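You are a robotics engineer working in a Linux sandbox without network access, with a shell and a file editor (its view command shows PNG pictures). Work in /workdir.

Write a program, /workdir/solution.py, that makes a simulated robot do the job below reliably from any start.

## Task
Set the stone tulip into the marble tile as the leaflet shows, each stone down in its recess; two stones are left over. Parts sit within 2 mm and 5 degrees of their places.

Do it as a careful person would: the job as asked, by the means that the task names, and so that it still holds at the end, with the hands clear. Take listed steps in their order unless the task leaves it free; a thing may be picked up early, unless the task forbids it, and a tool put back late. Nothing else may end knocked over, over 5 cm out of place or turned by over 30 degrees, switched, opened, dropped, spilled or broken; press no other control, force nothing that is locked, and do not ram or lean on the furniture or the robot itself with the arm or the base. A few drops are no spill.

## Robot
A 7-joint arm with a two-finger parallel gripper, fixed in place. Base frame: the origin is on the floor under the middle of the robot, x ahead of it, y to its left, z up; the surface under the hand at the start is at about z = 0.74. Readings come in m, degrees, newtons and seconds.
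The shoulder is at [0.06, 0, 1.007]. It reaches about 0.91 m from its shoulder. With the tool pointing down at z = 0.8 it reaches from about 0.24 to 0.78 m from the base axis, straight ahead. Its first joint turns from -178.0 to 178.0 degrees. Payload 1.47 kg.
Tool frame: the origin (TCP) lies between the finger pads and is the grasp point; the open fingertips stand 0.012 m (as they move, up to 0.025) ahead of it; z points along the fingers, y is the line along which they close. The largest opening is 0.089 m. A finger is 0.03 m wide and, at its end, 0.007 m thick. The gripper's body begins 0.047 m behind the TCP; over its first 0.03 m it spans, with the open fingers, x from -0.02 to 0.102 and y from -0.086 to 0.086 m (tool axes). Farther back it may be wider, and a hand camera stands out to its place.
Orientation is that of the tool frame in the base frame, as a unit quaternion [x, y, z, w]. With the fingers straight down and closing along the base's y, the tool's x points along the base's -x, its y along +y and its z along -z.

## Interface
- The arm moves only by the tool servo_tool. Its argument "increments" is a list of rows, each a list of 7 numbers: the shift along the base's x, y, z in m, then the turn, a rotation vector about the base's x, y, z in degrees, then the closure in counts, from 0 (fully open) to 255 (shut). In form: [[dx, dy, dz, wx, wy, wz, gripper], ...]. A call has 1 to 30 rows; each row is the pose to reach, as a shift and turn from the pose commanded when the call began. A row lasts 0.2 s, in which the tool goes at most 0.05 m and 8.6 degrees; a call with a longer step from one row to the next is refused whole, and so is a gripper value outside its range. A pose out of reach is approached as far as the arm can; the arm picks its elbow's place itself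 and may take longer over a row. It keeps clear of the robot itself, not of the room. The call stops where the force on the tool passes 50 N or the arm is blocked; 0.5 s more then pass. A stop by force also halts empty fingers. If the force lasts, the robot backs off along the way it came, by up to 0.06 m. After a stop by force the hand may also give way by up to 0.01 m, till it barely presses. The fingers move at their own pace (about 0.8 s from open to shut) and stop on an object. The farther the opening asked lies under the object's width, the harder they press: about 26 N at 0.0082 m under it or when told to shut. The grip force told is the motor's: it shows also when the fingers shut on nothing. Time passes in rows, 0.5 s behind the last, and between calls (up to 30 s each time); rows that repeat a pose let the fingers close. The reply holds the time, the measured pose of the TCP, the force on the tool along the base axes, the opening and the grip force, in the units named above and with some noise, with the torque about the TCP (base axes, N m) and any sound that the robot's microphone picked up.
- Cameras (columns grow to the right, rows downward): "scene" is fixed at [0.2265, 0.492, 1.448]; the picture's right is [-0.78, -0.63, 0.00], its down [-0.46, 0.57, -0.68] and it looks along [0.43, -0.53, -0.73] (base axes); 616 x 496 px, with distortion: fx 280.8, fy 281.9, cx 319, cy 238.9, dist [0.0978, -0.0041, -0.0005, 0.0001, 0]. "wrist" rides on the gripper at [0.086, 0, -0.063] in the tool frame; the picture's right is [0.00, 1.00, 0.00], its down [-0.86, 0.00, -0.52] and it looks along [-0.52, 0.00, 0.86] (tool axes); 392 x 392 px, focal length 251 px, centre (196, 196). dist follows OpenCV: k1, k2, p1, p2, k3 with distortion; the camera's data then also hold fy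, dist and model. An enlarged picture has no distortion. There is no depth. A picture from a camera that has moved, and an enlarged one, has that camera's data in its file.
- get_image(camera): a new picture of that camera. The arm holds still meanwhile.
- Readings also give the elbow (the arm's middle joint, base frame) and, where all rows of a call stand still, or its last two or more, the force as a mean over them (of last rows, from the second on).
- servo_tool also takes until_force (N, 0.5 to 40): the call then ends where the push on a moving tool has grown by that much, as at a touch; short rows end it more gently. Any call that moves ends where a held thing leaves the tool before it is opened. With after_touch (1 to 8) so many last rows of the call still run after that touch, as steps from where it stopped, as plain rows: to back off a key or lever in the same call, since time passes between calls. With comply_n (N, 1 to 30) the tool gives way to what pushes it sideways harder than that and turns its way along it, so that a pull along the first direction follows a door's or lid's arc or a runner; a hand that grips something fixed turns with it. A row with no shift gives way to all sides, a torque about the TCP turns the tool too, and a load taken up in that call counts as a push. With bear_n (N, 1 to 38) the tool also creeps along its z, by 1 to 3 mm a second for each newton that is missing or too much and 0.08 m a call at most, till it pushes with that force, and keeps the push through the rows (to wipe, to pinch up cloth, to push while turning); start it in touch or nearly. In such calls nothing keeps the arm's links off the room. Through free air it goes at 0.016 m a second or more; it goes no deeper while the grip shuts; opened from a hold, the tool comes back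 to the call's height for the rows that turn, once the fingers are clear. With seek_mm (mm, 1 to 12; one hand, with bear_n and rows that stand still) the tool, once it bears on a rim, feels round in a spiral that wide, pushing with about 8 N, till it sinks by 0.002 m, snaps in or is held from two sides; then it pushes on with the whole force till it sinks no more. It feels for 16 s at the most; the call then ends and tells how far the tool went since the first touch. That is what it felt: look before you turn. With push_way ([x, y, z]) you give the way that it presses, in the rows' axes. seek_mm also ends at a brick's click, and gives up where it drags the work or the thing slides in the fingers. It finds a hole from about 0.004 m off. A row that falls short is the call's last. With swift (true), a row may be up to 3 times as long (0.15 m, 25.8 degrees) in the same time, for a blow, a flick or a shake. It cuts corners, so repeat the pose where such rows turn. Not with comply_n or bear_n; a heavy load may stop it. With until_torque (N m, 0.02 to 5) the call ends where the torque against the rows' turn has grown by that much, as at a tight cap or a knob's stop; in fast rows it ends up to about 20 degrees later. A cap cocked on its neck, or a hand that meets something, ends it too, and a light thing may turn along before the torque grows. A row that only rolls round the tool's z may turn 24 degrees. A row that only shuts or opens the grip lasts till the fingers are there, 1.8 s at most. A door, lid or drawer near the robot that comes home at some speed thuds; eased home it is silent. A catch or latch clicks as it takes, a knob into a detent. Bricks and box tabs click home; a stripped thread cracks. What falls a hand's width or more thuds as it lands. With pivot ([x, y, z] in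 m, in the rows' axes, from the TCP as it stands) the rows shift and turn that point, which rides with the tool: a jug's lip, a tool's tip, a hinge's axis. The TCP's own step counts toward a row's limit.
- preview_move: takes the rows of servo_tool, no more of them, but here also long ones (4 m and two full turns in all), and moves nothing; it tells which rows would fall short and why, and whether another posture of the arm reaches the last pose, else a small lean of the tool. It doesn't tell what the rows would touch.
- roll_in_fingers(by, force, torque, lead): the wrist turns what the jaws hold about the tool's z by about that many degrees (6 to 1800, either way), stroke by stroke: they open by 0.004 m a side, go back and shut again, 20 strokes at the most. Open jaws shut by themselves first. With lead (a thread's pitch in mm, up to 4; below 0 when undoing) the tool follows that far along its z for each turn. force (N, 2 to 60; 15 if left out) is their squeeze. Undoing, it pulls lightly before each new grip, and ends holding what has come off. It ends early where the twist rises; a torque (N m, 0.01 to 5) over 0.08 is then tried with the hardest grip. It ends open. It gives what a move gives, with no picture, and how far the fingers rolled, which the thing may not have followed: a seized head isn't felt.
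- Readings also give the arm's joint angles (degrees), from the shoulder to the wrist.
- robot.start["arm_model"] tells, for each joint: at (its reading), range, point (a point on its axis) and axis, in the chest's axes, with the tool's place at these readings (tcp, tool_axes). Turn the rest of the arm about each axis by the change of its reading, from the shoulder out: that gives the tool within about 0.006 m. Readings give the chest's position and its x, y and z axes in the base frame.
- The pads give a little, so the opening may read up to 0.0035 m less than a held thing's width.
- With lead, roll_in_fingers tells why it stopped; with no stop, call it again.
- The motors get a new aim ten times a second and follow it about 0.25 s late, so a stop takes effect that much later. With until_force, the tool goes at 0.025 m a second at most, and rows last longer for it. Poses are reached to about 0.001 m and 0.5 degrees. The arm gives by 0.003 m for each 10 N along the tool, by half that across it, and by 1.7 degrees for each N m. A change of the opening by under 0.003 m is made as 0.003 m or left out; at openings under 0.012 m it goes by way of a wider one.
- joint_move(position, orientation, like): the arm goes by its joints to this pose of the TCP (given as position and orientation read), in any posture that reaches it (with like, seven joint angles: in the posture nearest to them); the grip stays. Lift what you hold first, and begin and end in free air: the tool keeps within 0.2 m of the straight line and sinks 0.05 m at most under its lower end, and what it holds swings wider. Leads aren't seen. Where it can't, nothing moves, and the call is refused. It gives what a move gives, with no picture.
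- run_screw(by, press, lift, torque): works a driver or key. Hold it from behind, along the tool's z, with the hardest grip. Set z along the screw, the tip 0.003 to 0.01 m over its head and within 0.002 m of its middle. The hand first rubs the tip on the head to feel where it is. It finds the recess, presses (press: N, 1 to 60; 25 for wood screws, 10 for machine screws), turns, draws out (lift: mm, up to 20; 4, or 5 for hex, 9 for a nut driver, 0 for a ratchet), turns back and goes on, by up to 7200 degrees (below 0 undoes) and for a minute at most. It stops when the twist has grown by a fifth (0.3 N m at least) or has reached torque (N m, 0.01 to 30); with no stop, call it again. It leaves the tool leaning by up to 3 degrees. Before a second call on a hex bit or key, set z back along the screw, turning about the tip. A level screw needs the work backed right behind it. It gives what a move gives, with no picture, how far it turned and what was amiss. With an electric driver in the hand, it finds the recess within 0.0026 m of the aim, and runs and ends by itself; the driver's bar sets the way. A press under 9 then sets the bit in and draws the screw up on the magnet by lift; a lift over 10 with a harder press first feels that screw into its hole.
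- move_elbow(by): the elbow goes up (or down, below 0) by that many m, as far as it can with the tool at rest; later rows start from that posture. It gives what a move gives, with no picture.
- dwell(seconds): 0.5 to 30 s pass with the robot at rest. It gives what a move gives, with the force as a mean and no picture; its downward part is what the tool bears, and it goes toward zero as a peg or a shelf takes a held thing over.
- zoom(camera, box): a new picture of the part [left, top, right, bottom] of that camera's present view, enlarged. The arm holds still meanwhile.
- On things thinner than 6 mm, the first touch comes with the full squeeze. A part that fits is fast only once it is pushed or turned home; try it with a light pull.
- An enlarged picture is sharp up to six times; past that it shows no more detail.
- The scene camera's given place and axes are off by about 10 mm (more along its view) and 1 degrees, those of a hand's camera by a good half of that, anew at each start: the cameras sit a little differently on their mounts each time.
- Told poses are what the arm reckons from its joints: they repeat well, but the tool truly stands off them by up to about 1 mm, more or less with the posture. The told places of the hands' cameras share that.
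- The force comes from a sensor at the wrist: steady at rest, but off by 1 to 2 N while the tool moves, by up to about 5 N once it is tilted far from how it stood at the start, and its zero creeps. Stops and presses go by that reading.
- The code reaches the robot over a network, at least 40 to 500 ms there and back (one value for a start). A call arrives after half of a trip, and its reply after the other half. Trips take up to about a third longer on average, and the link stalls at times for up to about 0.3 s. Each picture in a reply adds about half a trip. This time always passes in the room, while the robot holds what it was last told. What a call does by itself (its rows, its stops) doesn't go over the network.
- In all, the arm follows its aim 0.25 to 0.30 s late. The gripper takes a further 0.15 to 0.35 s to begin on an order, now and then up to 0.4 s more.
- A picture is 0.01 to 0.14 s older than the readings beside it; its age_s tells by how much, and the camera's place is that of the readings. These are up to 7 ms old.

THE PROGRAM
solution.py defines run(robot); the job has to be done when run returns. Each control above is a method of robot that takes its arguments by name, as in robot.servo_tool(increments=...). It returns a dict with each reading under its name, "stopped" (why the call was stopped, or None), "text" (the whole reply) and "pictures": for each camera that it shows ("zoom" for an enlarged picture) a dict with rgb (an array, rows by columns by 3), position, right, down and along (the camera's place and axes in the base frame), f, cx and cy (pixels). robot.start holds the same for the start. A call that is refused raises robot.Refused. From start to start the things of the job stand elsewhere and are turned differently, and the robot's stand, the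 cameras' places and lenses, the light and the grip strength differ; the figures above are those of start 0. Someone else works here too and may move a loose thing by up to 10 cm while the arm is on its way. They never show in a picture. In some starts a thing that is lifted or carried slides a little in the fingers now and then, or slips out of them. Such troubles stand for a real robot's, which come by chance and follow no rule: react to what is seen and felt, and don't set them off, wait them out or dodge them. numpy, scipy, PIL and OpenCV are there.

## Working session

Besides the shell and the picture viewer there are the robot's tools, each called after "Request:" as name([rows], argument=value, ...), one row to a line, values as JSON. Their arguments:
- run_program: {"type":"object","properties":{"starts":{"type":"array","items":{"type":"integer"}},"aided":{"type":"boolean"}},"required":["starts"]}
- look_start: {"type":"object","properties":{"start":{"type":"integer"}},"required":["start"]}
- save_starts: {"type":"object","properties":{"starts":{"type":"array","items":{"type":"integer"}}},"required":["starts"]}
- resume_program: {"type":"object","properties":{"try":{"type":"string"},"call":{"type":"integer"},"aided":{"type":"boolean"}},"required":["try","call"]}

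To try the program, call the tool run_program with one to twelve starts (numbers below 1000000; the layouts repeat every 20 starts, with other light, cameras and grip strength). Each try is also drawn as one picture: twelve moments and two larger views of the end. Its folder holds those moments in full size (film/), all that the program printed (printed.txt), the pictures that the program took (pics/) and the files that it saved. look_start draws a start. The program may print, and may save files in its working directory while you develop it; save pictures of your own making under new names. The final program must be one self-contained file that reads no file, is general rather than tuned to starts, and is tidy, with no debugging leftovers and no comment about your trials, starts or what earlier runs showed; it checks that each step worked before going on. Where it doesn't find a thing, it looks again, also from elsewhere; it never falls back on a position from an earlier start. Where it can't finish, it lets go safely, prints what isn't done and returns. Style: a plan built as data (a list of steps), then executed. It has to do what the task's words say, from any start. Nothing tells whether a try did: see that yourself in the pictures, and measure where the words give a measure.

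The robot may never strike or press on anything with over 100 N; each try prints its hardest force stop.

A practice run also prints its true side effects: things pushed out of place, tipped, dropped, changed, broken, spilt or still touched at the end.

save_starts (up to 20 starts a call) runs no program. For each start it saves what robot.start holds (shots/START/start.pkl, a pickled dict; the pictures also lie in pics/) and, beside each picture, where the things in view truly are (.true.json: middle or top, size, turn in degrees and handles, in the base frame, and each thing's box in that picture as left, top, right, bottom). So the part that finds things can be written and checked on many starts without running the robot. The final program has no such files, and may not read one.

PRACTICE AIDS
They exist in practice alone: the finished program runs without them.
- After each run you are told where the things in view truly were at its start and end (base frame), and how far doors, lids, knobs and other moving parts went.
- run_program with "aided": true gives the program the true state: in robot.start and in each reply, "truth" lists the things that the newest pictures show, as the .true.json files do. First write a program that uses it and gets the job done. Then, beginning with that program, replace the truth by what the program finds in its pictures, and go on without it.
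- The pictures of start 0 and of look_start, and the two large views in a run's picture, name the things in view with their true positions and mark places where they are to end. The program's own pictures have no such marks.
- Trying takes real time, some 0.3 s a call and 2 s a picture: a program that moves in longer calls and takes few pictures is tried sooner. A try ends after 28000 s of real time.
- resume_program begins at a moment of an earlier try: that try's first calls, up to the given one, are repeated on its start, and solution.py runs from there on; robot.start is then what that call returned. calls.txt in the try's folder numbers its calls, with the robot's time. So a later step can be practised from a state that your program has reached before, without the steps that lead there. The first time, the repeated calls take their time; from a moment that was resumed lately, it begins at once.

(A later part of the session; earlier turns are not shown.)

```bash
cd /workdir; ls; wc -l src/*.py dev/debug.py; cat src/1_model.py src/2_vision.py
```

```text
dev
mk.sh
pics
runs
shots
solution.py
src
start0
v
  191 src/1_model.py
  316 src/2_vision.py
  138 src/3_arm.py
  113 src/4_table.py
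  405 src/5_job.py
   54 dev/debug.py
 1217 total
"""Set the stone tulip into the marble tile, in the order of the leaflet.

Poses are 4x4 matrices in the base frame.  The "hand" frame is the tool frame turned upright:
z points up the fingers, x toward the wrist camera, and the jaws close along y.  A stone's frame
lies in the middle of its underside, the tile's frame in the middle of its top.
"""
from dataclasses import dataclass

import cv2
import numpy as np
from numpy.linalg import inv, norm
from scipy.ndimage import gaussian_filter1d
from scipy.optimize import least_squares
from scipy.spatial.transform import Rotation

MM = 0.001


class Setback(Exception):
    """A step did not work out; the message says what was seen or felt."""


# ---------------------------------------------------------------- geometry

def frame(x=0.0, y=0.0, z=0.0, yaw=0.0, pitch=0.0, roll=0.0):
    """A pose from metres and degrees; positive pitch raises the x axis."""
    pose = np.eye(4)
    pose[:3, :3] = Rotation.from_euler("ZYX", [yaw, -pitch, roll], degrees=True).as_matrix()
    pose[:3, 3] = x, y, z
    return pose


def numbers(pose):
    """The six arguments of frame() that give this pose."""
    yaw, pitch, roll = Rotation.from_matrix(pose[:3, :3]).as_euler("ZYX", degrees=True)
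    return np.array([*pose[:3, 3], yaw, -pitch, roll])


def apply(pose, points):
    return np.asarray(points, float) @ pose[:3, :3].T + pose[:3, 3]


def raised(pose, height):
    return frame(z=height) @ pose


def wrap(angle, period=360.0):
    return (angle + period / 2) % period - period / 2


def slant(pose):
    """Degrees between the pose's z axis and the vertical."""
    return np.degrees(np.arccos(np.clip(pose[2, 2], -1, 1)))


def turn_between(first, second):
    """The rotation vector (degrees, base axes) that leads from one pose to another."""
    return Rotation.from_matrix(second[:3, :3] @ first[:3, :3].T).as_rotvec(degrees=True)


def at_height(outline, z):
    return np.column_stack([outline, np.broadcast_to(z, len(outline))])


def box(xs, ys, zs):
    return np.stack(np.meshgrid(xs, ys, zs), -1).reshape(-1, 3)


def mirrored(right_half):
    """An anticlockwise outline (m) from its right half (mm), listed bottom to top."""
    half = np.array(right_half, float) * MM
    return np.vstack([half, half[::-1] * [-1, 1]])


def lens(width, length):
    return mirrored([(width / 2 * (1 - 0.9 * t * t), length / 2 * t) for t in np.linspace(-1, 1, 7)])


def disc(radius):
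    angles = np.radians(np.arange(-78.75, 90, 22.5))
    return mirrored(radius * np.column_stack([np.cos(angles), np.sin(angles)]))


def along_outline(outline, spacing):
    """Points spread along an outline, clear of its corners, and the outward normals there."""
    points, normals = [], []
    for start, end in zip(outline, np.roll(outline, -1, axis=0)):
        side = end - start
        count = max(1, int(norm(side) / spacing))
        points += [start + side * (k + 1) / (count + 1) for k in range(count)]
        normals += [np.array([side[1], -side[0]]) / norm(side)] * count
    return at_height(points, 0.0), at_height(normals, 0.0)


# ---------------------------------------------------------------- the kit and the plan

@dataclass(frozen=True, eq=False)
class Kind:
    name: str
    outline: np.ndarray
    symmetry: float     # the least turn, in degrees, that maps the outline on itself
    hue: float          # in degrees; None for black
    grips: tuple        # firm grips: where the hand's origin lies (x, y in mm) and its heading


@dataclass(frozen=True)
class Step:
    name: str
    kind: Kind
    x: float            # the recess in the tile's frame, in mm and degrees
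    y: float
    turn: float

    def seat(self, tile):
        """The pose of the stone when it is down in this recess."""
        return tile @ frame(self.x * MM, self.y * MM, -RECESS_DEPTH, self.turn)


STONE_HEIGHT, STONE_BEVEL = 13 * MM, 0.8 * MM
RECESS_DEPTH, RECESS_PLAY, RECESS_BEVEL = 5 * MM, 0.5 * MM, 1 * MM
TILE_OUTLINE, TILE_HEIGHT = mirrored([(120, -100), (120, 100)]), 18 * MM
LEAFLET_LEAN, LEAFLET_HEIGHT = 22.0, 0.28
ROUGH_TABLE_HEIGHT = 0.74

VASE = Kind("blue vase", mirrored([(12, -18), (22, -2), (22, 8), (16, 18)]), 360, 228,
            ((0, 0, 0), (0, 3, 90)))
LEAF = Kind("green leaf", lens(20, 58), 180, 141, ((0, 0, 90),))
PETAL = Kind("red petal", lens(24, 52), 180, 3, ((0, 0, 90),))
TEARDROP = Kind("orange teardrop",
                mirrored([(3.7, -22), (9, -18), (11, -11), (10.1, -0.5), (6.6, 11), (1.1, 22)]),
                360, 33, ((0, -6, 90),))
ROUND = Kind("teal round", disc(12), 22.5, 174, tuple((0, 0, k * 22.5) for k in range(8)))
SQUARE = Kind("purple square", mirrored([(9, -11), (11, -9), (11, 9), (9, 11)]), 90, 278,
              ((0, 0, 0), (0, 0, 90)))
SPARE_PETAL = Kind("yellow petal", lens(24, 52), 180, 54, ())
SPARE_ROUND = Kind("black round", disc(12), 22.5, None, ())
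KINDS = (VASE, LEAF, PETAL, TEARDROP, ROUND, SQUARE, SPARE_PETAL, SPARE_ROUND)

PLAN = [
    Step("vase", VASE, 0, -68, 0),
    Step("left leaf", LEAF, -44, -18, 52),
    Step("right leaf", LEAF, 44, -18, -52),
    Step("middle petal", PETAL, 0, 60, 0),
    Step("left teardrop", TEARDROP, -41, 48, 24),
    Step("right teardrop", TEARDROP, 41, 48, -24),
    Step("left round", ROUND, -91, 46, 0),
    Step("right round", ROUND, 91, 46, 0),
    Step("left square", SQUARE, -84, -64, 45),
    Step("right square", SQUARE, 84, -64, 45),
]


def prism(kind):
    return np.vstack([at_height(kind.outline, 0.0), at_height(kind.outline, STONE_HEIGHT)])


# ---------------------------------------------------------------- the hand's build

FULL_OPENING = 0.0887
FINGER_HALF_WIDTH = 15 * MM
PAD_GIVE = 0.45 * MM
TOOL_TO_HAND = frame(roll=180)


def fingertip_drop(opening):
    """How far the fingertips stand ahead of the hand's origin at this opening."""
    return np.interp(opening / MM, [0, 22, 33, 44, 54, 68, 89],
                     [24.2, 25, 24.7, 23.5, 22.3, 19.4, 12.2]) * MM


def finger_hulls(opening):
    """Convex bodies that enclose the fingers and their links, in the hand's frame."""
    tip, inner = -fingertip_drop(opening), opening / 2
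    finger = [(inner, tip), (inner + 0.009, tip), (inner + 0.015, tip + 0.012), (inner + 0.015, 0.045),
              (inner, 0.045)]
    link = [(inner, 0.012), (inner + 0.028, 0.012), (0.075, 0.045), (inner, 0.045)]
    return [np.array([(x, side * y, z) for x in (-0.016, 0.016) for y, z in section])
            for side in (-1, 1) for section in (finger, link)]


def hand_probes(opening, drop):
    """Points on the fingers, between them and on the hand's body, for clearance checks."""
    inner = opening / 2
    width = np.linspace(-FINGER_HALF_WIDTH, FINGER_HALF_WIDTH, 7)
    tips = [0, inner / 2, inner, inner + 0.004, inner + 0.0075]
    shanks = [inner, inner + 0.007, inner + 0.013]
    half = np.vstack([box(width, tips, [-drop, 0.007 - drop]),
                      box(width, shanks, np.array([0.014, 0.022, 0.03, 0.04]) - drop),
                      box(np.linspace(-0.03, 0.115, 8), [0, 0.03, 0.06, 0.09], [0.04, 0.09, 0.15])])
    return np.vstack([half, half * [1, -1, 1]])


# ---------------------------------------------------------------- pictures

def camera_pose(picture):
    pose = np.eye(4)
    axes = np.column_stack([picture["right"], picture["down"], picture["along"]])
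    pose[:3, :3] = Rotation.from_matrix(axes).as_matrix()
    pose[:3, 3] = picture["position"]
    return pose


class View:
    """A wrist picture, with the pose of the hand and the camera's mount on it."""

    def __init__(self, picture, hand, mount, opening):
        self.rgb = np.asarray(picture["rgb"], np.float32)
        self.focal = picture["f"]
        self.centre = np.array([picture["cx"], picture["cy"]]) - 0.5
        self.hand, self.mount, self.opening = hand, mount, opening

    @property
    def camera(self):
        return self.hand @ self.mount

    def project(self, points):
        local = apply(inv(self.camera), points)
        return self.focal * local[..., :2] / np.maximum(local[..., 2:], 0.01) + self.centre

    def on_plane(self, pixels, height):
        """Where the rays through these pixels meet a level plane."""
        camera = self.camera
        rays = at_height((np.atleast_2d(pixels) - self.centre) / self.focal, 1.0) @ camera[:3, :3].T
        return camera[:3, 3] + rays * (height - camera[2, 3]) / np.minimum(rays[:, 2:], -0.05)

    def open_pixels(self, hidden=()):
        """1 where the picture is covered neither by a finger nor by a given convex body."""
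        mask = np.ones(self.rgb.shape[:2], np.uint8)
        for body in hidden:
            corners = cv2.convexHull(np.round(self.project(body)).astype(np.int32))
            cv2.fillConvexPoly(mask, corners, 0)
            cv2.polylines(mask, [corners], True, 0, 5)
        return mask

    def fingers(self):
        return [apply(self.hand, hull) for hull in finger_hulls(self.opening)]

    def sample(self, image, pixels):
        return cv2.remap(image, pixels.astype(np.float32), None, cv2.INTER_LINEAR)

    def hsv(self):
        return cv2.cvtColor(cv2.GaussianBlur(self.rgb, (0, 0), 0.7) / 255, cv2.COLOR_RGB2HSV)


class Grid:
    """A level raster: rows run along the base's y, columns along its x."""

    def __init__(self, corner, size, cell):
        self.corner, self.cell = np.array(corner, float), cell
        self.shape = (int(size[1] / cell), int(size[0] / cell))

    def points(self, height):
        rows, columns = np.indices(self.shape)
        return np.dstack([self.place(np.dstack([columns, rows])), np.full(self.shape, height)])

    def place(self, cells):
        return self.corner + np.asarray(cells) * self.cell

    def cells(self, points):
        return np.round((np.asarray(points)[..., :2] - self.corner) / self.cell).astype(np.int32)

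    def read(self, raster, points):
        cells = np.clip(self.cells(points), 0, [self.shape[1] - 1, self.shape[0] - 1])
        return raster[cells[..., 1], cells[..., 0]]

    def fill(self, raster, points, value):
        cv2.fillConvexPoly(raster, cv2.convexHull(self.cells(points)), value)


# ---------------------------------------------------------------- fitting a model to edges

def stone_edges(kind, sunk=False, jaws=None):
    """A function that gives the edge points and normals of a stone as seen from an eye point.

    A `sunk` stone has its lower edges hidden; `jaws` is the line along which pads press on it.
    """
    points, normals = along_outline(kind.outline, 1.6 * MM)
    up = np.array([0.0, 0.0, 1.0])
    shoulder = points + (STONE_HEIGHT - STONE_BEVEL) * up
    crown = points + STONE_HEIGHT * up - STONE_BEVEL * normals
    if jaws is not None:
        spans = points @ jaws
        covered = spans - np.clip(spans, spans.min() + PAD_GIVE, spans.max() - PAD_GIVE)
        shoulder += np.outer(np.abs(covered), up) - np.outer(covered, jaws)

    def visible(eye):
        sight = (eye - points) / norm(eye - points, axis=1, keepdims=True)
        facing = np.sum(sight * normals, axis=1)
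        top = np.where((facing + sight[:, 2] < 0)[:, None], crown, shoulder)
        foot, bevel = (facing > 0.2) & (not sunk), (facing > 0.4) & (jaws is not None)
        return (np.vstack([top, points[foot] + STONE_BEVEL * up, crown[bevel]]),
                np.vstack([normals, normals[foot], normals[bevel]]))
    return visible


def tile_edges(empty_steps):
    """The tile's rim and its empty recesses; the normals point away from the white marble."""
    rim, rim_normals = along_outline(TILE_OUTLINE, 5 * MM)
    points, normals = [np.zeros((0, 3))], [np.zeros((0, 3))]
    for step in empty_steps:
        pose = frame(step.x * MM, step.y * MM, 0, step.turn)
        outline, outward = along_outline(step.kind.outline, 3 * MM)
        points.append(apply(pose, outline + RECESS_PLAY * outward))
        normals.append(outward @ pose[:3, :3].T)
    points, normals = np.vstack(points), np.vstack(normals)
    up = np.array([0.0, 0.0, 1.0])

    def visible(eye):
        bevel_hidden = (np.sum((eye - points) * (up - normals), axis=1) < 0)[:, None]
        brink = points + RECESS_BEVEL * np.where(bevel_hidden, normals, -up)
        return np.vstack([rim, brink]), np.vstack([rim_normals, -normals])
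    return visible


def edge_candidates(view, mask, model, pose, reach, bright_inside):
    """Search across each visible model edge for steps in the picture.

    Gives, for each edge point, how it moves with the six numbers of the pose, and the offsets
    and strengths of the four clearest steps.  Offsets are in metres across the line of sight.
    """
    local, normals = model(apply(inv(pose), view.camera[:3, 3]))
    points = apply(pose, local)
    pixels = view.project(points)
    ahead = view.project(apply(pose, local + np.cross([0, 0, 0.5 * MM], normals))) - pixels
    across = np.column_stack([ahead[:, 1], -ahead[:, 0]]) / norm(ahead, axis=1, keepdims=True)
    outward = view.project(apply(pose, local + normals * MM)) - pixels
    across *= np.where(np.sum(across * outward, axis=1, keepdims=True) < 0, -1, 1)
    pixel_size = apply(inv(view.camera), points)[:, 2] / view.focal
    seen = view.sample(mask, pixels[None])[0] > 0
    seen &= np.all((pixels > 3) & (pixels < np.array(mask.shape[::-1]) - 4), axis=1)
    if not seen.any():
        return np.zeros((0, 6)), np.zeros((0, 4)), np.zeros((0, 4)), np.zeros(0)
    local, pixels, ahead, across, pixel_size = (a[seen] for a in (local, pixels, ahead, across, pixel_size))

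    span = int(reach / np.median(pixel_size)) + 5
    offsets = np.arange(-span, span + 0.1, 0.5)
    lines = pixels[:, None] + offsets[:, None] * across[:, None]
    lines = np.clip(lines, 0, np.array(mask.shape[::-1]) - 1)
    profile = np.mean([view.sample(view.rgb, np.clip(lines + k * ahead[:, None], 0, len(mask) - 1))
                       for k in (-1, -0.5, 0, 0.5, 1)], axis=0)
    slope = 2 * gaussian_filter1d(profile, 1.6, axis=1, order=1, mode="nearest")
    change = np.maximum(-slope.mean(2), 0) if bright_inside else norm(slope, axis=2) / np.sqrt(3)
    level = gaussian_filter1d(profile.mean(2), 5, axis=1, mode="nearest") + 20

    before, here, after = change[:, :-2], change[:, 1:-1], change[:, 2:]
    contrast = np.where((here > before) & (here >= after), here / level[:, 1:-1], 0)
    where = offsets[1:-1] + 0.25 * (after - before) / np.maximum(2 * here - before - after, 1e-6)
    best = np.argsort(-contrast, axis=1)[:, :4]
    contrast, where = (np.take_along_axis(a, best, axis=1) for a in (contrast, where))
    faint = 0.07 if bright_inside else 0.035
    strength = contrast ** 2 / (contrast ** 2 + faint ** 2)

    motion = np.column_stack([
        np.sum((view.project(apply(pose @ frame(*nudge), local)) - pixels) * across, axis=1) / nudge.sum()
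        for nudge in np.diag([1e-4] * 3 + [0.05] * 3)])
    return motion * pixel_size[:, None], where * pixel_size[:, None], strength, pixel_size


@dataclass
class Fit:
    pose: np.ndarray
    support: float      # the share of the visible model edges that the pictures confirm


def fit_edges(sights, model, guess, spread, reach, bright_inside=False, starts=40):
    """Move a model from `guess` onto the edges in the pictures.

    `sights` pairs views with masks of their usable pixels; `spread` tells how far each of the
    six numbers of the pose may plausibly be off, and `reach` how far the edges may be.
    """
    spread = np.array(spread, float) * [MM, MM, MM, 1, 1, 1]
    scatter = np.random.default_rng(0).normal(size=(starts, 6)) * np.arange(starts)[:, None].clip(0, 1)
    pose, support = guess, 0.0
    for search, trials in ((reach, scatter), (reach / 3, scatter[:starts // 4 + 1] / 4), (MM, scatter[:1])):
        found = [edge_candidates(view, mask, model, pose, search, bright_inside) for view, mask in sights]
        motion, offsets, strength, pixel_size = (np.concatenate(a) for a in zip(*found))
        if len(motion) < 15:
            return Fit(guess, 0.0)
        motion = motion * spread
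        tolerance = np.hypot(0.25 * MM, 0.5 * pixel_size)
        trust = 16 / len(motion) / (0.5 * tolerance) ** 2
        drift = numbers(inv(guess) @ pose) / spread
        steps = trials.copy()
        for width in np.r_[np.geomspace(search / 4, 0.05 * MM, 9), 0, 0]:
            gaps = offsets - (steps @ motion.T)[..., None]
            match = strength * np.exp(-0.5 * gaps ** 2 / (tolerance[:, None] ** 2 + width ** 2))
            gaps = np.take_along_axis(gaps, match.argmax(2)[..., None], axis=2)[..., 0]
            match = match.max(2)
            weighted = (match * trust)[..., None] * motion
            normal = weighted.transpose(0, 2, 1) @ motion + np.eye(6)
            pull = np.sum(weighted * gaps[..., None], axis=1) - (steps + drift)
            steps += np.linalg.solve(normal, pull[..., None])[..., 0]
        best = np.argmax(match.mean(1) - 0.004 * np.sum((steps + drift) ** 2, axis=1))
        pose, support = pose @ frame(*steps[best] * spread), match[best].mean()
    return Fit(pose, support)


# ---------------------------------------------------------------- finding things

def spot_tile(view, height):
    """The level pose at which the tile's pattern matches the picture best, and the match."""
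    cell = 3 * MM
    grid = Grid(view.camera[:2, 3] - 0.6, (1.2, 1.2), cell)
    whiteness = cv2.GaussianBlur(view.rgb.min(2), (0, 0), 0.8)
    pixels = view.project(grid.points(height))
    usable = view.sample(view.open_pixels(view.fingers()), pixels) > 0
    flat = np.where(usable, view.sample(whiteness, pixels), np.median(whiteness)).astype(np.float32)
    flat += np.random.default_rng(0).normal(0, 2, flat.shape).astype(np.float32)
    stamp = Grid((-0.165, -0.165), (0.333, 0.333), cell)
    best = (-1.0, None)
    for yaw in range(0, 360, 4):
        pattern = np.zeros(stamp.shape, np.float32)
        stamp.fill(pattern, apply(frame(yaw=yaw), at_height(TILE_OUTLINE, 0.0)), 1.0)
        for step in PLAN:
            stamp.fill(pattern, apply(step.seat(frame(yaw=yaw)), prism(step.kind)), -1.0)
        _, score, _, corner = cv2.minMaxLoc(cv2.matchTemplate(flat, pattern, cv2.TM_CCOEFF_NORMED))
        if score > best[0]:
            best = (score, frame(*(grid.place(corner) - stamp.corner), height, yaw))
    return Fit(best[1], best[0])


def has_table_colour(hsv):
    return (hsv[..., 0] > 75) & (hsv[..., 0] < 185) & (hsv[..., 1] > 0.06) & (hsv[..., 1] < 0.36)


def has_stone_colour(hsv, kind, table_value):
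    hue, saturation, value = np.moveaxis(hsv, -1, 0)
    if kind.hue is None:
        return (value < 0.5 * table_value) & (saturation < 0.3)
    vivid = (saturation > 0.42) & (value > 0.7 * table_value)
    glaring = (saturation > 0.24) & (value > 1.4 * table_value)
    return (np.abs(wrap(hue - kind.hue)) < 17) & (vivid | glaring)


@dataclass(eq=False)
class Patch:
    """Something of a stone's colour and size that lies on the table or on the tile."""
    kind: Kind
    outline: np.ndarray
    middle: np.ndarray
    floor: float
    doubt: float = 0.0      # grows as its hue and size differ from those of its kind


def spot_stones(view, kinds, floor_under):
    """The patches of these kinds in a picture; `floor_under` gives the floor's height at a place."""
    hsv = view.hsv()
    usable = view.open_pixels(view.fingers())
    table = has_table_colour(hsv) & (usable > 0)
    table_value = np.median(hsv[table, 2]) if table.mean() > 0.05 else 0.5 * np.median(hsv[..., 2])
    patches = []
    for kind in kinds:
        mask = has_stone_colour(hsv, kind, table_value).astype(np.uint8) & usable
        mask = cv2.morphologyEx(mask, cv2.MORPH_OPEN, cv2.getStructuringElement(cv2.MORPH_CROSS, (3, 3)))
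        for contour in cv2.findContours(mask, cv2.RETR_EXTERNAL, cv2.CHAIN_APPROX_NONE)[0]:
            if len(contour) < 14 or contour.min() == 0 or contour.max() == len(mask) - 1:
                continue
            hull = cv2.convexHull(contour)[:, 0]
            floor = floor_under(view.on_plane(hull.mean(0), floor_under(None) + TILE_HEIGHT)[0])
            outline = view.on_plane(hull, floor + STONE_HEIGHT - STONE_BEVEL)[:, :2]
            flat = (outline / MM).astype(np.float32)
            moments = cv2.moments(flat)
            size = moments["m00"] / cv2.contourArea((kind.outline / MM).astype(np.float32))
            if not 0.3 < size < 2.6 or max(cv2.minAreaRect(flat)[1]) > 85:
                continue
            hues = hsv[contour[:, 0, 1], contour[:, 0, 0], 0]
            off_hue = 0 if kind.hue is None else abs(np.median(wrap(hues - kind.hue)))
            middle = np.array([moments["m10"], moments["m01"]]) / moments["m00"] * MM
            patches.append(Patch(kind, outline, middle, floor, off_hue / 10 + abs(np.log(size))))
    return patches


def fit_lying_stone(view, kind, guess, reach=4 * MM, tipped=False):
    spread = (2, 2, 2, 5, 6, 6) if tipped else (2, 2, 0.4, 5, 0.2, 0.2)
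    return fit_edges([(view, view.open_pixels(view.fingers()))], stone_edges(kind), guess, spread, reach)


def fit_patch(view, patch, tipped=False):
    """The pose of the stone that makes this patch, however it is turned."""
    kind = patch.kind
    moments = cv2.moments((kind.outline / MM).astype(np.float32))
    to_origin = frame(y=-moments["m01"] / moments["m00"] * MM)
    count = int(np.ceil(kind.symmetry / 15))
    fits = [fit_lying_stone(view, kind, frame(*patch.middle, patch.floor, yaw) @ to_origin, 6 * MM, tipped)
            for yaw in np.arange(count) * kind.symmetry / count]
    return max(fits, key=lambda fit: fit.support)


def calibrated_mount(views, tiles, touched_height):
    """The camera's true mount and the tile's pose, from views of the tile and a touch on it."""
    corners = at_height(TILE_OUTLINE, 0.0)
    seen = [apply(inv(view.camera) @ tile, corners) for view, tile in zip(views, tiles)]
    x, y, z, yaw = numbers(tiles[0])[:4]

    def unpack(guess):
        shift = guess * [MM, MM, MM, 1, 1, 1, MM, MM, MM, 1]
        return views[0].mount @ frame(*shift[:6]), frame(*(shift[6:] + [x, y, z, yaw]))

    def misfit(guess):
        mount, tile = unpack(guess)
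        gaps = [apply(view.hand @ mount, points) - apply(tile, corners) for view, points in zip(views, seen)]
        touch = 0.0 if touched_height is None else 3 * (tile[2, 3] - touched_height)
        return np.r_[np.ravel(gaps) / MM, touch / MM, guess[:6] / 50]

    solution = least_squares(misfit, np.zeros(10))
    return *unpack(solution.x), np.abs(solution.fun[:-7]).max() * MM
```

```bash
cd /workdir; cat src/3_arm.py src/4_table.py
```

```text
# ---------------------------------------------------------------- the arm

ROW_SECONDS = 0.2
WRIST_HEIGHT, WRIST_OFFSET = 0.247, 0.076       # from the hand's origin to the wrist's middle
WRIST_RANGE = (0.24, 0.6435)                    # the wrist's distance from the shoulder
TWIST_LIMIT = 160.0                             # of the hand's heading, from straight outward


class Arm:
    """Moves the hand, works the jaws and takes pictures."""

    def __init__(self, robot):
        self.robot = robot
        self.reading = robot.start
        self.aim = self.pose
        self.closure = 0
        self.shoulder = np.add(robot.start["chest position"], robot.start["arm_model"]["point"][0])
        self.lens = robot.start["pictures"]["wrist"]
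        self.told_mount = inv(self.pose) @ camera_pose(self.lens)
        self.mount = self.told_mount

    @property
    def pose(self):
        tool = frame(*self.reading["position"])
        tool[:3, :3] = Rotation.from_quat(self.reading["orientation"]).as_matrix()
        return tool @ TOOL_TO_HAND

    @property
    def opening(self):
        return self.reading["width"]

    def bearing(self, place):
        return np.degrees(np.arctan2(place[1] - self.shoulder[1], place[0] - self.shoulder[0]))

    def distance(self, place):
        return norm(np.asarray(place)[:2] - self.shoulder[:2])

    def polar(self, distance, bearing):
        return self.shoulder[:2] + distance * frame(yaw=bearing)[:2, 0]

    def twist(self, pose):
        return wrap(np.degrees(np.arctan2(pose[1, 0], pose[0, 0])) - self.bearing(pose[:3, 3]))

    def reaches(self, pose):
        to_shoulder = (self.shoulder - pose[:3, 3]) @ pose[:3, :3] - [0, 0, WRIST_HEIGHT]
        stretch = np.hypot(norm(to_shoulder[:2]) - WRIST_OFFSET, to_shoulder[2])
        return WRIST_RANGE[0] < stretch < WRIST_RANGE[1] and abs(self.twist(pose)) < TWIST_LIMIT

    def course(self, start, goal):
        """The numbers of both poses, with headings between which the wrist can turn."""
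        ends = np.array([numbers(start), numbers(goal)])
        ends[:, 3] = [self.bearing(pose[:3, 3]) + self.twist(pose) for pose in (start, goal)]
        return ends

    def rows(self, poses):
        return [[*map(float, pose[:3, 3] - self.aim[:3, 3]), *map(float, turn_between(self.aim, pose)),
                 self.closure] for pose in poses]

    def follow(self, poses, **options):
        """Run through these poses in one call; True if the hand got to the last of them."""
        start, goal = self.aim, poses[-1]
        self.reading = self.robot.servo_tool(increments=self.rows(poses), **options)
        here = self.pose
        arrived = (not self.reading["stopped"] and norm(here[:3, 3] - goal[:3, 3]) < 2.5 * MM
                   and norm(turn_between(here, goal)) < 1.2)
        way = goal[:3, 3] - start[:3, 3]
        if arrived:
            self.aim = goal.copy()
            self.aim[:3, 3] += 0.1 * (here[:3, 3] - goal[:3, 3])
        elif "until_force" in options and norm(turn_between(here, goal)) < 0.6:
            share = (here[:3, 3] - start[:3, 3]) @ way / (way @ way)
            self.aim = frame(*way * (share - 1)) @ goal
        else:
            self.aim = here
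        return arrived

    def glide(self, goal, speed=0.2):
        """Go through free air, starting and stopping softly."""
        for _ in range(2):
            start, end = self.course(self.aim, goal)
            change = end - start
            count = 1.5 * max(norm(change[:3]) / (speed * ROW_SECONDS), np.abs(change[3:]).sum() / 8.2, 1)
            legs = int(np.ceil(count / 28))
            time = np.linspace(0, 1, int(np.ceil(count / legs)) + 1)[1:]
            eased = np.r_[time * time * (3 - 2 * time), 1]
            if all(self.follow([frame(*start + change * (leg + share) / legs) for share in eased])
                   for leg in range(legs)):
                return
            if self.reading["stopped"]:
                raise Setback(f"the move was {self.reading['stopped']}")
        raise Setback("the arm fell short of its goal")

    def feel(self, goal, force, step=1.5 * MM):
        """Creep to the goal; True if the hand got there without meeting that force."""
        start, end = self.course(self.aim, goal)
        count = int(np.clip(norm(end[:3] - start[:3]) / step, 2, 29))
        shares = np.r_[np.linspace(0, 1, count + 1)[1:], 1]
        return self.follow([frame(*start + (end - start) * share) for share in shares], until_force=force)

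    def seek(self, force, radius):
        """Bear down and feel round for a hole."""
        self.reading = self.robot.servo_tool(increments=self.rows([self.aim] * 10), bear_n=force,
                                             seek_mm=radius / MM, push_way=[0, 0, -1])
        self.aim = self.pose

    def set_jaws(self, opening):
        closure = int(round(255 * np.clip(1 - opening / FULL_OPENING, 0, 1)))
        if closure != self.closure:
            self.closure = closure
            self.follow([self.aim] * 5)

    def unwind(self, goal):
        """Take the plain elbow-up posture at this pose, from which every heading is in reach."""
        tool = goal @ TOOL_TO_HAND
        like = [self.bearing(goal[:3, 3]), 10, 0, 110, 0, 60, -self.twist(goal)]
        try:
            self.reading = self.robot.joint_move(
                position=tool[:3, 3].tolist(), orientation=Rotation.from_matrix(tool[:3, :3]).as_quat().tolist(),
                like=[float(angle) for angle in like])
            self.aim = goal if norm(self.pose[:3, 3] - goal[:3, 3]) < 2.5 * MM else self.pose
        except self.robot.Refused:
            self.glide(goal)

    def look(self, target=None, size=None):
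        """A wrist picture; with a target, enlarged so that it spans about `size` there."""
        if target is None:
            picture = self.robot.get_image(camera="wrist")["pictures"]["wrist"]
        else:
            whole = View(self.lens, self.pose, self.mount, self.opening)
            full = len(whole.rgb)
            depth = apply(inv(whole.camera), target)[2]
            side = int(np.clip(size / depth * whole.focal, full / 5, full))
            left, top = (int(v) for v in np.clip(whole.project(target) - side / 2, 0, full - side))
            reply = self.robot.zoom(camera="wrist", box=[left, top, left + side, top + side])
            picture = reply["pictures"]["zoom"]
        return View(picture, camera_pose(picture) @ inv(self.told_mount), self.mount, self.opening)


# ---------------------------------------------------------------- what lies on the table

class Table:
    """The map of the work surface: tile, loose stones, leaflet and free room."""

    grid = Grid((0.0, -0.8), (1.3, 1.8), 2 * MM)

    def __init__(self):
        self.height = ROUGH_TABLE_HEIGHT
        self.tile = None
        self.filled = []
        self.patches = []
        self.bare = np.zeros(self.grid.shape, bool)
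        self.leaflet = np.zeros(self.grid.shape, np.float32)

    @property
    def empty(self):
        return [step for step in PLAN if step not in self.filled]

    def on_tile(self, points, margin=0.0):
        local = apply(inv(self.tile), points)[..., :2]
        return np.all(np.abs(local) < TILE_OUTLINE.max(0) + margin, axis=-1)

    def floor_under(self, point):
        return self.height + (TILE_HEIGHT if point is not None and self.on_tile(point) else 0.0)

    def is_set(self, patch):
        return any(step.kind is patch.kind and norm(step.seat(self.tile)[:2, 3] - patch.middle) < 12 * MM
                   for step in self.filled)

    def chart(self, views):
        """Draw the map anew from pictures that cover the table."""
        points = self.grid.points(self.height)
        seen, bare, paper = (np.zeros(self.grid.shape, np.float32) for _ in range(3))
        for view in views:
            hsv, usable = view.hsv(), view.open_pixels(view.fingers()) > 0
            table = has_table_colour(hsv) & usable
            table_value = np.median(hsv[table, 2]) if table.any() else 1.0
            white = (hsv[..., 2] > 1.25 * table_value) & (hsv[..., 1] < 0.25) & (hsv[..., 0] < 90) & usable
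            pixels = view.project(points)
            for total, mask in ((seen, usable), (bare, table & (hsv[..., 2] > 0.5 * table_value)), (paper, white)):
                total += view.sample(mask.astype(np.float32), pixels)
        self.bare = bare > 0.5 * seen + 0.1
        self.chart_leaflet((paper > 0.5 * seen + 0.1) & ~self.on_tile(points, 0.03), points)

        found = [patch for view in views for patch in spot_stones(view, KINDS, self.floor_under)]
        self.patches = []
        for patch in sorted(found, key=lambda patch: patch.doubt):
            known = any(other.kind is patch.kind and norm(other.middle - patch.middle) < 0.018
                        for other in self.patches)
            if not known and self.may_be_loose(patch):
                self.patches.append(patch)

    def chart_leaflet(self, paper, points):
        """The leaflet stands on the longest edge of its white area that faces the robot."""
        paper = cv2.morphologyEx(paper.astype(np.uint8), cv2.MORPH_OPEN, np.ones((5, 5)))
        paper = cv2.morphologyEx(paper, cv2.MORPH_CLOSE, np.ones((9, 9)))
        contours = cv2.findContours(paper, cv2.RETR_EXTERNAL, cv2.CHAIN_APPROX_SIMPLE)[0]
        edges = []
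        for contour in contours:
            corners = self.grid.place(cv2.approxPolyDP(cv2.convexHull(contour), 3, True)[:, 0])
            for start, end in zip(corners, np.roll(corners, -1, axis=0)):
                length = norm(end - start)
                if length > 0.2 and start[1] - end[1] > 0.8 * length:
                    edges.append((norm(start + end), start, end))
        if edges:
            _, start, end = min(edges, key=lambda edge: edge[0])
            along = (end - start) / norm(end - start)
            sideways = (points[..., :2] - (start + end) / 2) @ along
            behind = (points[..., :2] - start) @ [-along[1], along[0]] + 5 * MM
            rise = np.clip(behind / np.tan(np.radians(LEAFLET_LEAN)), 0, LEAFLET_HEIGHT)
            self.leaflet = np.where(np.abs(sideways) < norm(end - start) / 2 + 0.03, rise, 0).astype(np.float32)

    def may_be_loose(self, patch):
        """Stones lie on the tile or on bare table, which the leaflet's drawings and pots do not."""
        if self.on_tile([*patch.middle, patch.floor], 5 * MM):
            return patch.kind.hue is not None and not self.is_set(patch)
        ring = np.vstack([patch.middle + disc(radius) for radius in (30, 38)])
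        return self.grid.read(self.bare, ring).mean() > 0.4

    def forget(self, place):
        self.patches = [patch for patch in self.patches if norm(patch.middle - place[:2]) > 0.015]

    def note(self, kind, pose):
        outline = apply(pose, at_height(kind.outline, 0.0))[:, :2]
        self.patches.append(Patch(kind, outline, outline.mean(0), self.floor_under(pose[:3, 3])))

    def relief(self, without=None):
        """The height of whatever stands on each cell, leaving out the stone at `without`."""
        bodies = [(apply(self.tile, at_height(TILE_OUTLINE, 0.0)), TILE_HEIGHT)]
        bodies += [(apply(step.seat(self.tile), prism(step.kind)), TILE_HEIGHT - RECESS_DEPTH + STONE_HEIGHT)
                   for step in self.filled]
        bodies += [(patch.outline, patch.floor - self.height + STONE_HEIGHT) for patch in self.patches
                   if without is None or norm(patch.middle - without[:2]) > 0.015]
        relief = np.zeros(self.grid.shape, np.float32)
        for outline, height in sorted(bodies, key=lambda body: body[1]):
            self.grid.fill(relief, outline, float(height))
        return np.maximum(cv2.dilate(relief, np.ones((3, 3))), self.leaflet) + self.height

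    def is_clear(self, relief, pose, probes):
        points = apply(pose, probes)
        return bool(np.all(points[:, 2] > self.grid.read(relief, points)))

    def free_spots(self, near, arm):
        """Places of bare table within easy reach, with room around them, nearest first."""
        taken = (self.relief() > self.height + MM) | ~self.bare
        room = cv2.distanceTransform((~taken).astype(np.uint8), cv2.DIST_L2, 3) * self.grid.cell
        spots = [arm.polar(distance, bearing) for distance in np.arange(0.36, 0.66, 0.02)
                 for bearing in range(-60, 80, 3)]
        spots = [spot for spot in spots if self.grid.read(room, spot) > 0.06]
        return sorted(spots, key=lambda spot: norm(spot - near[:2]))
```

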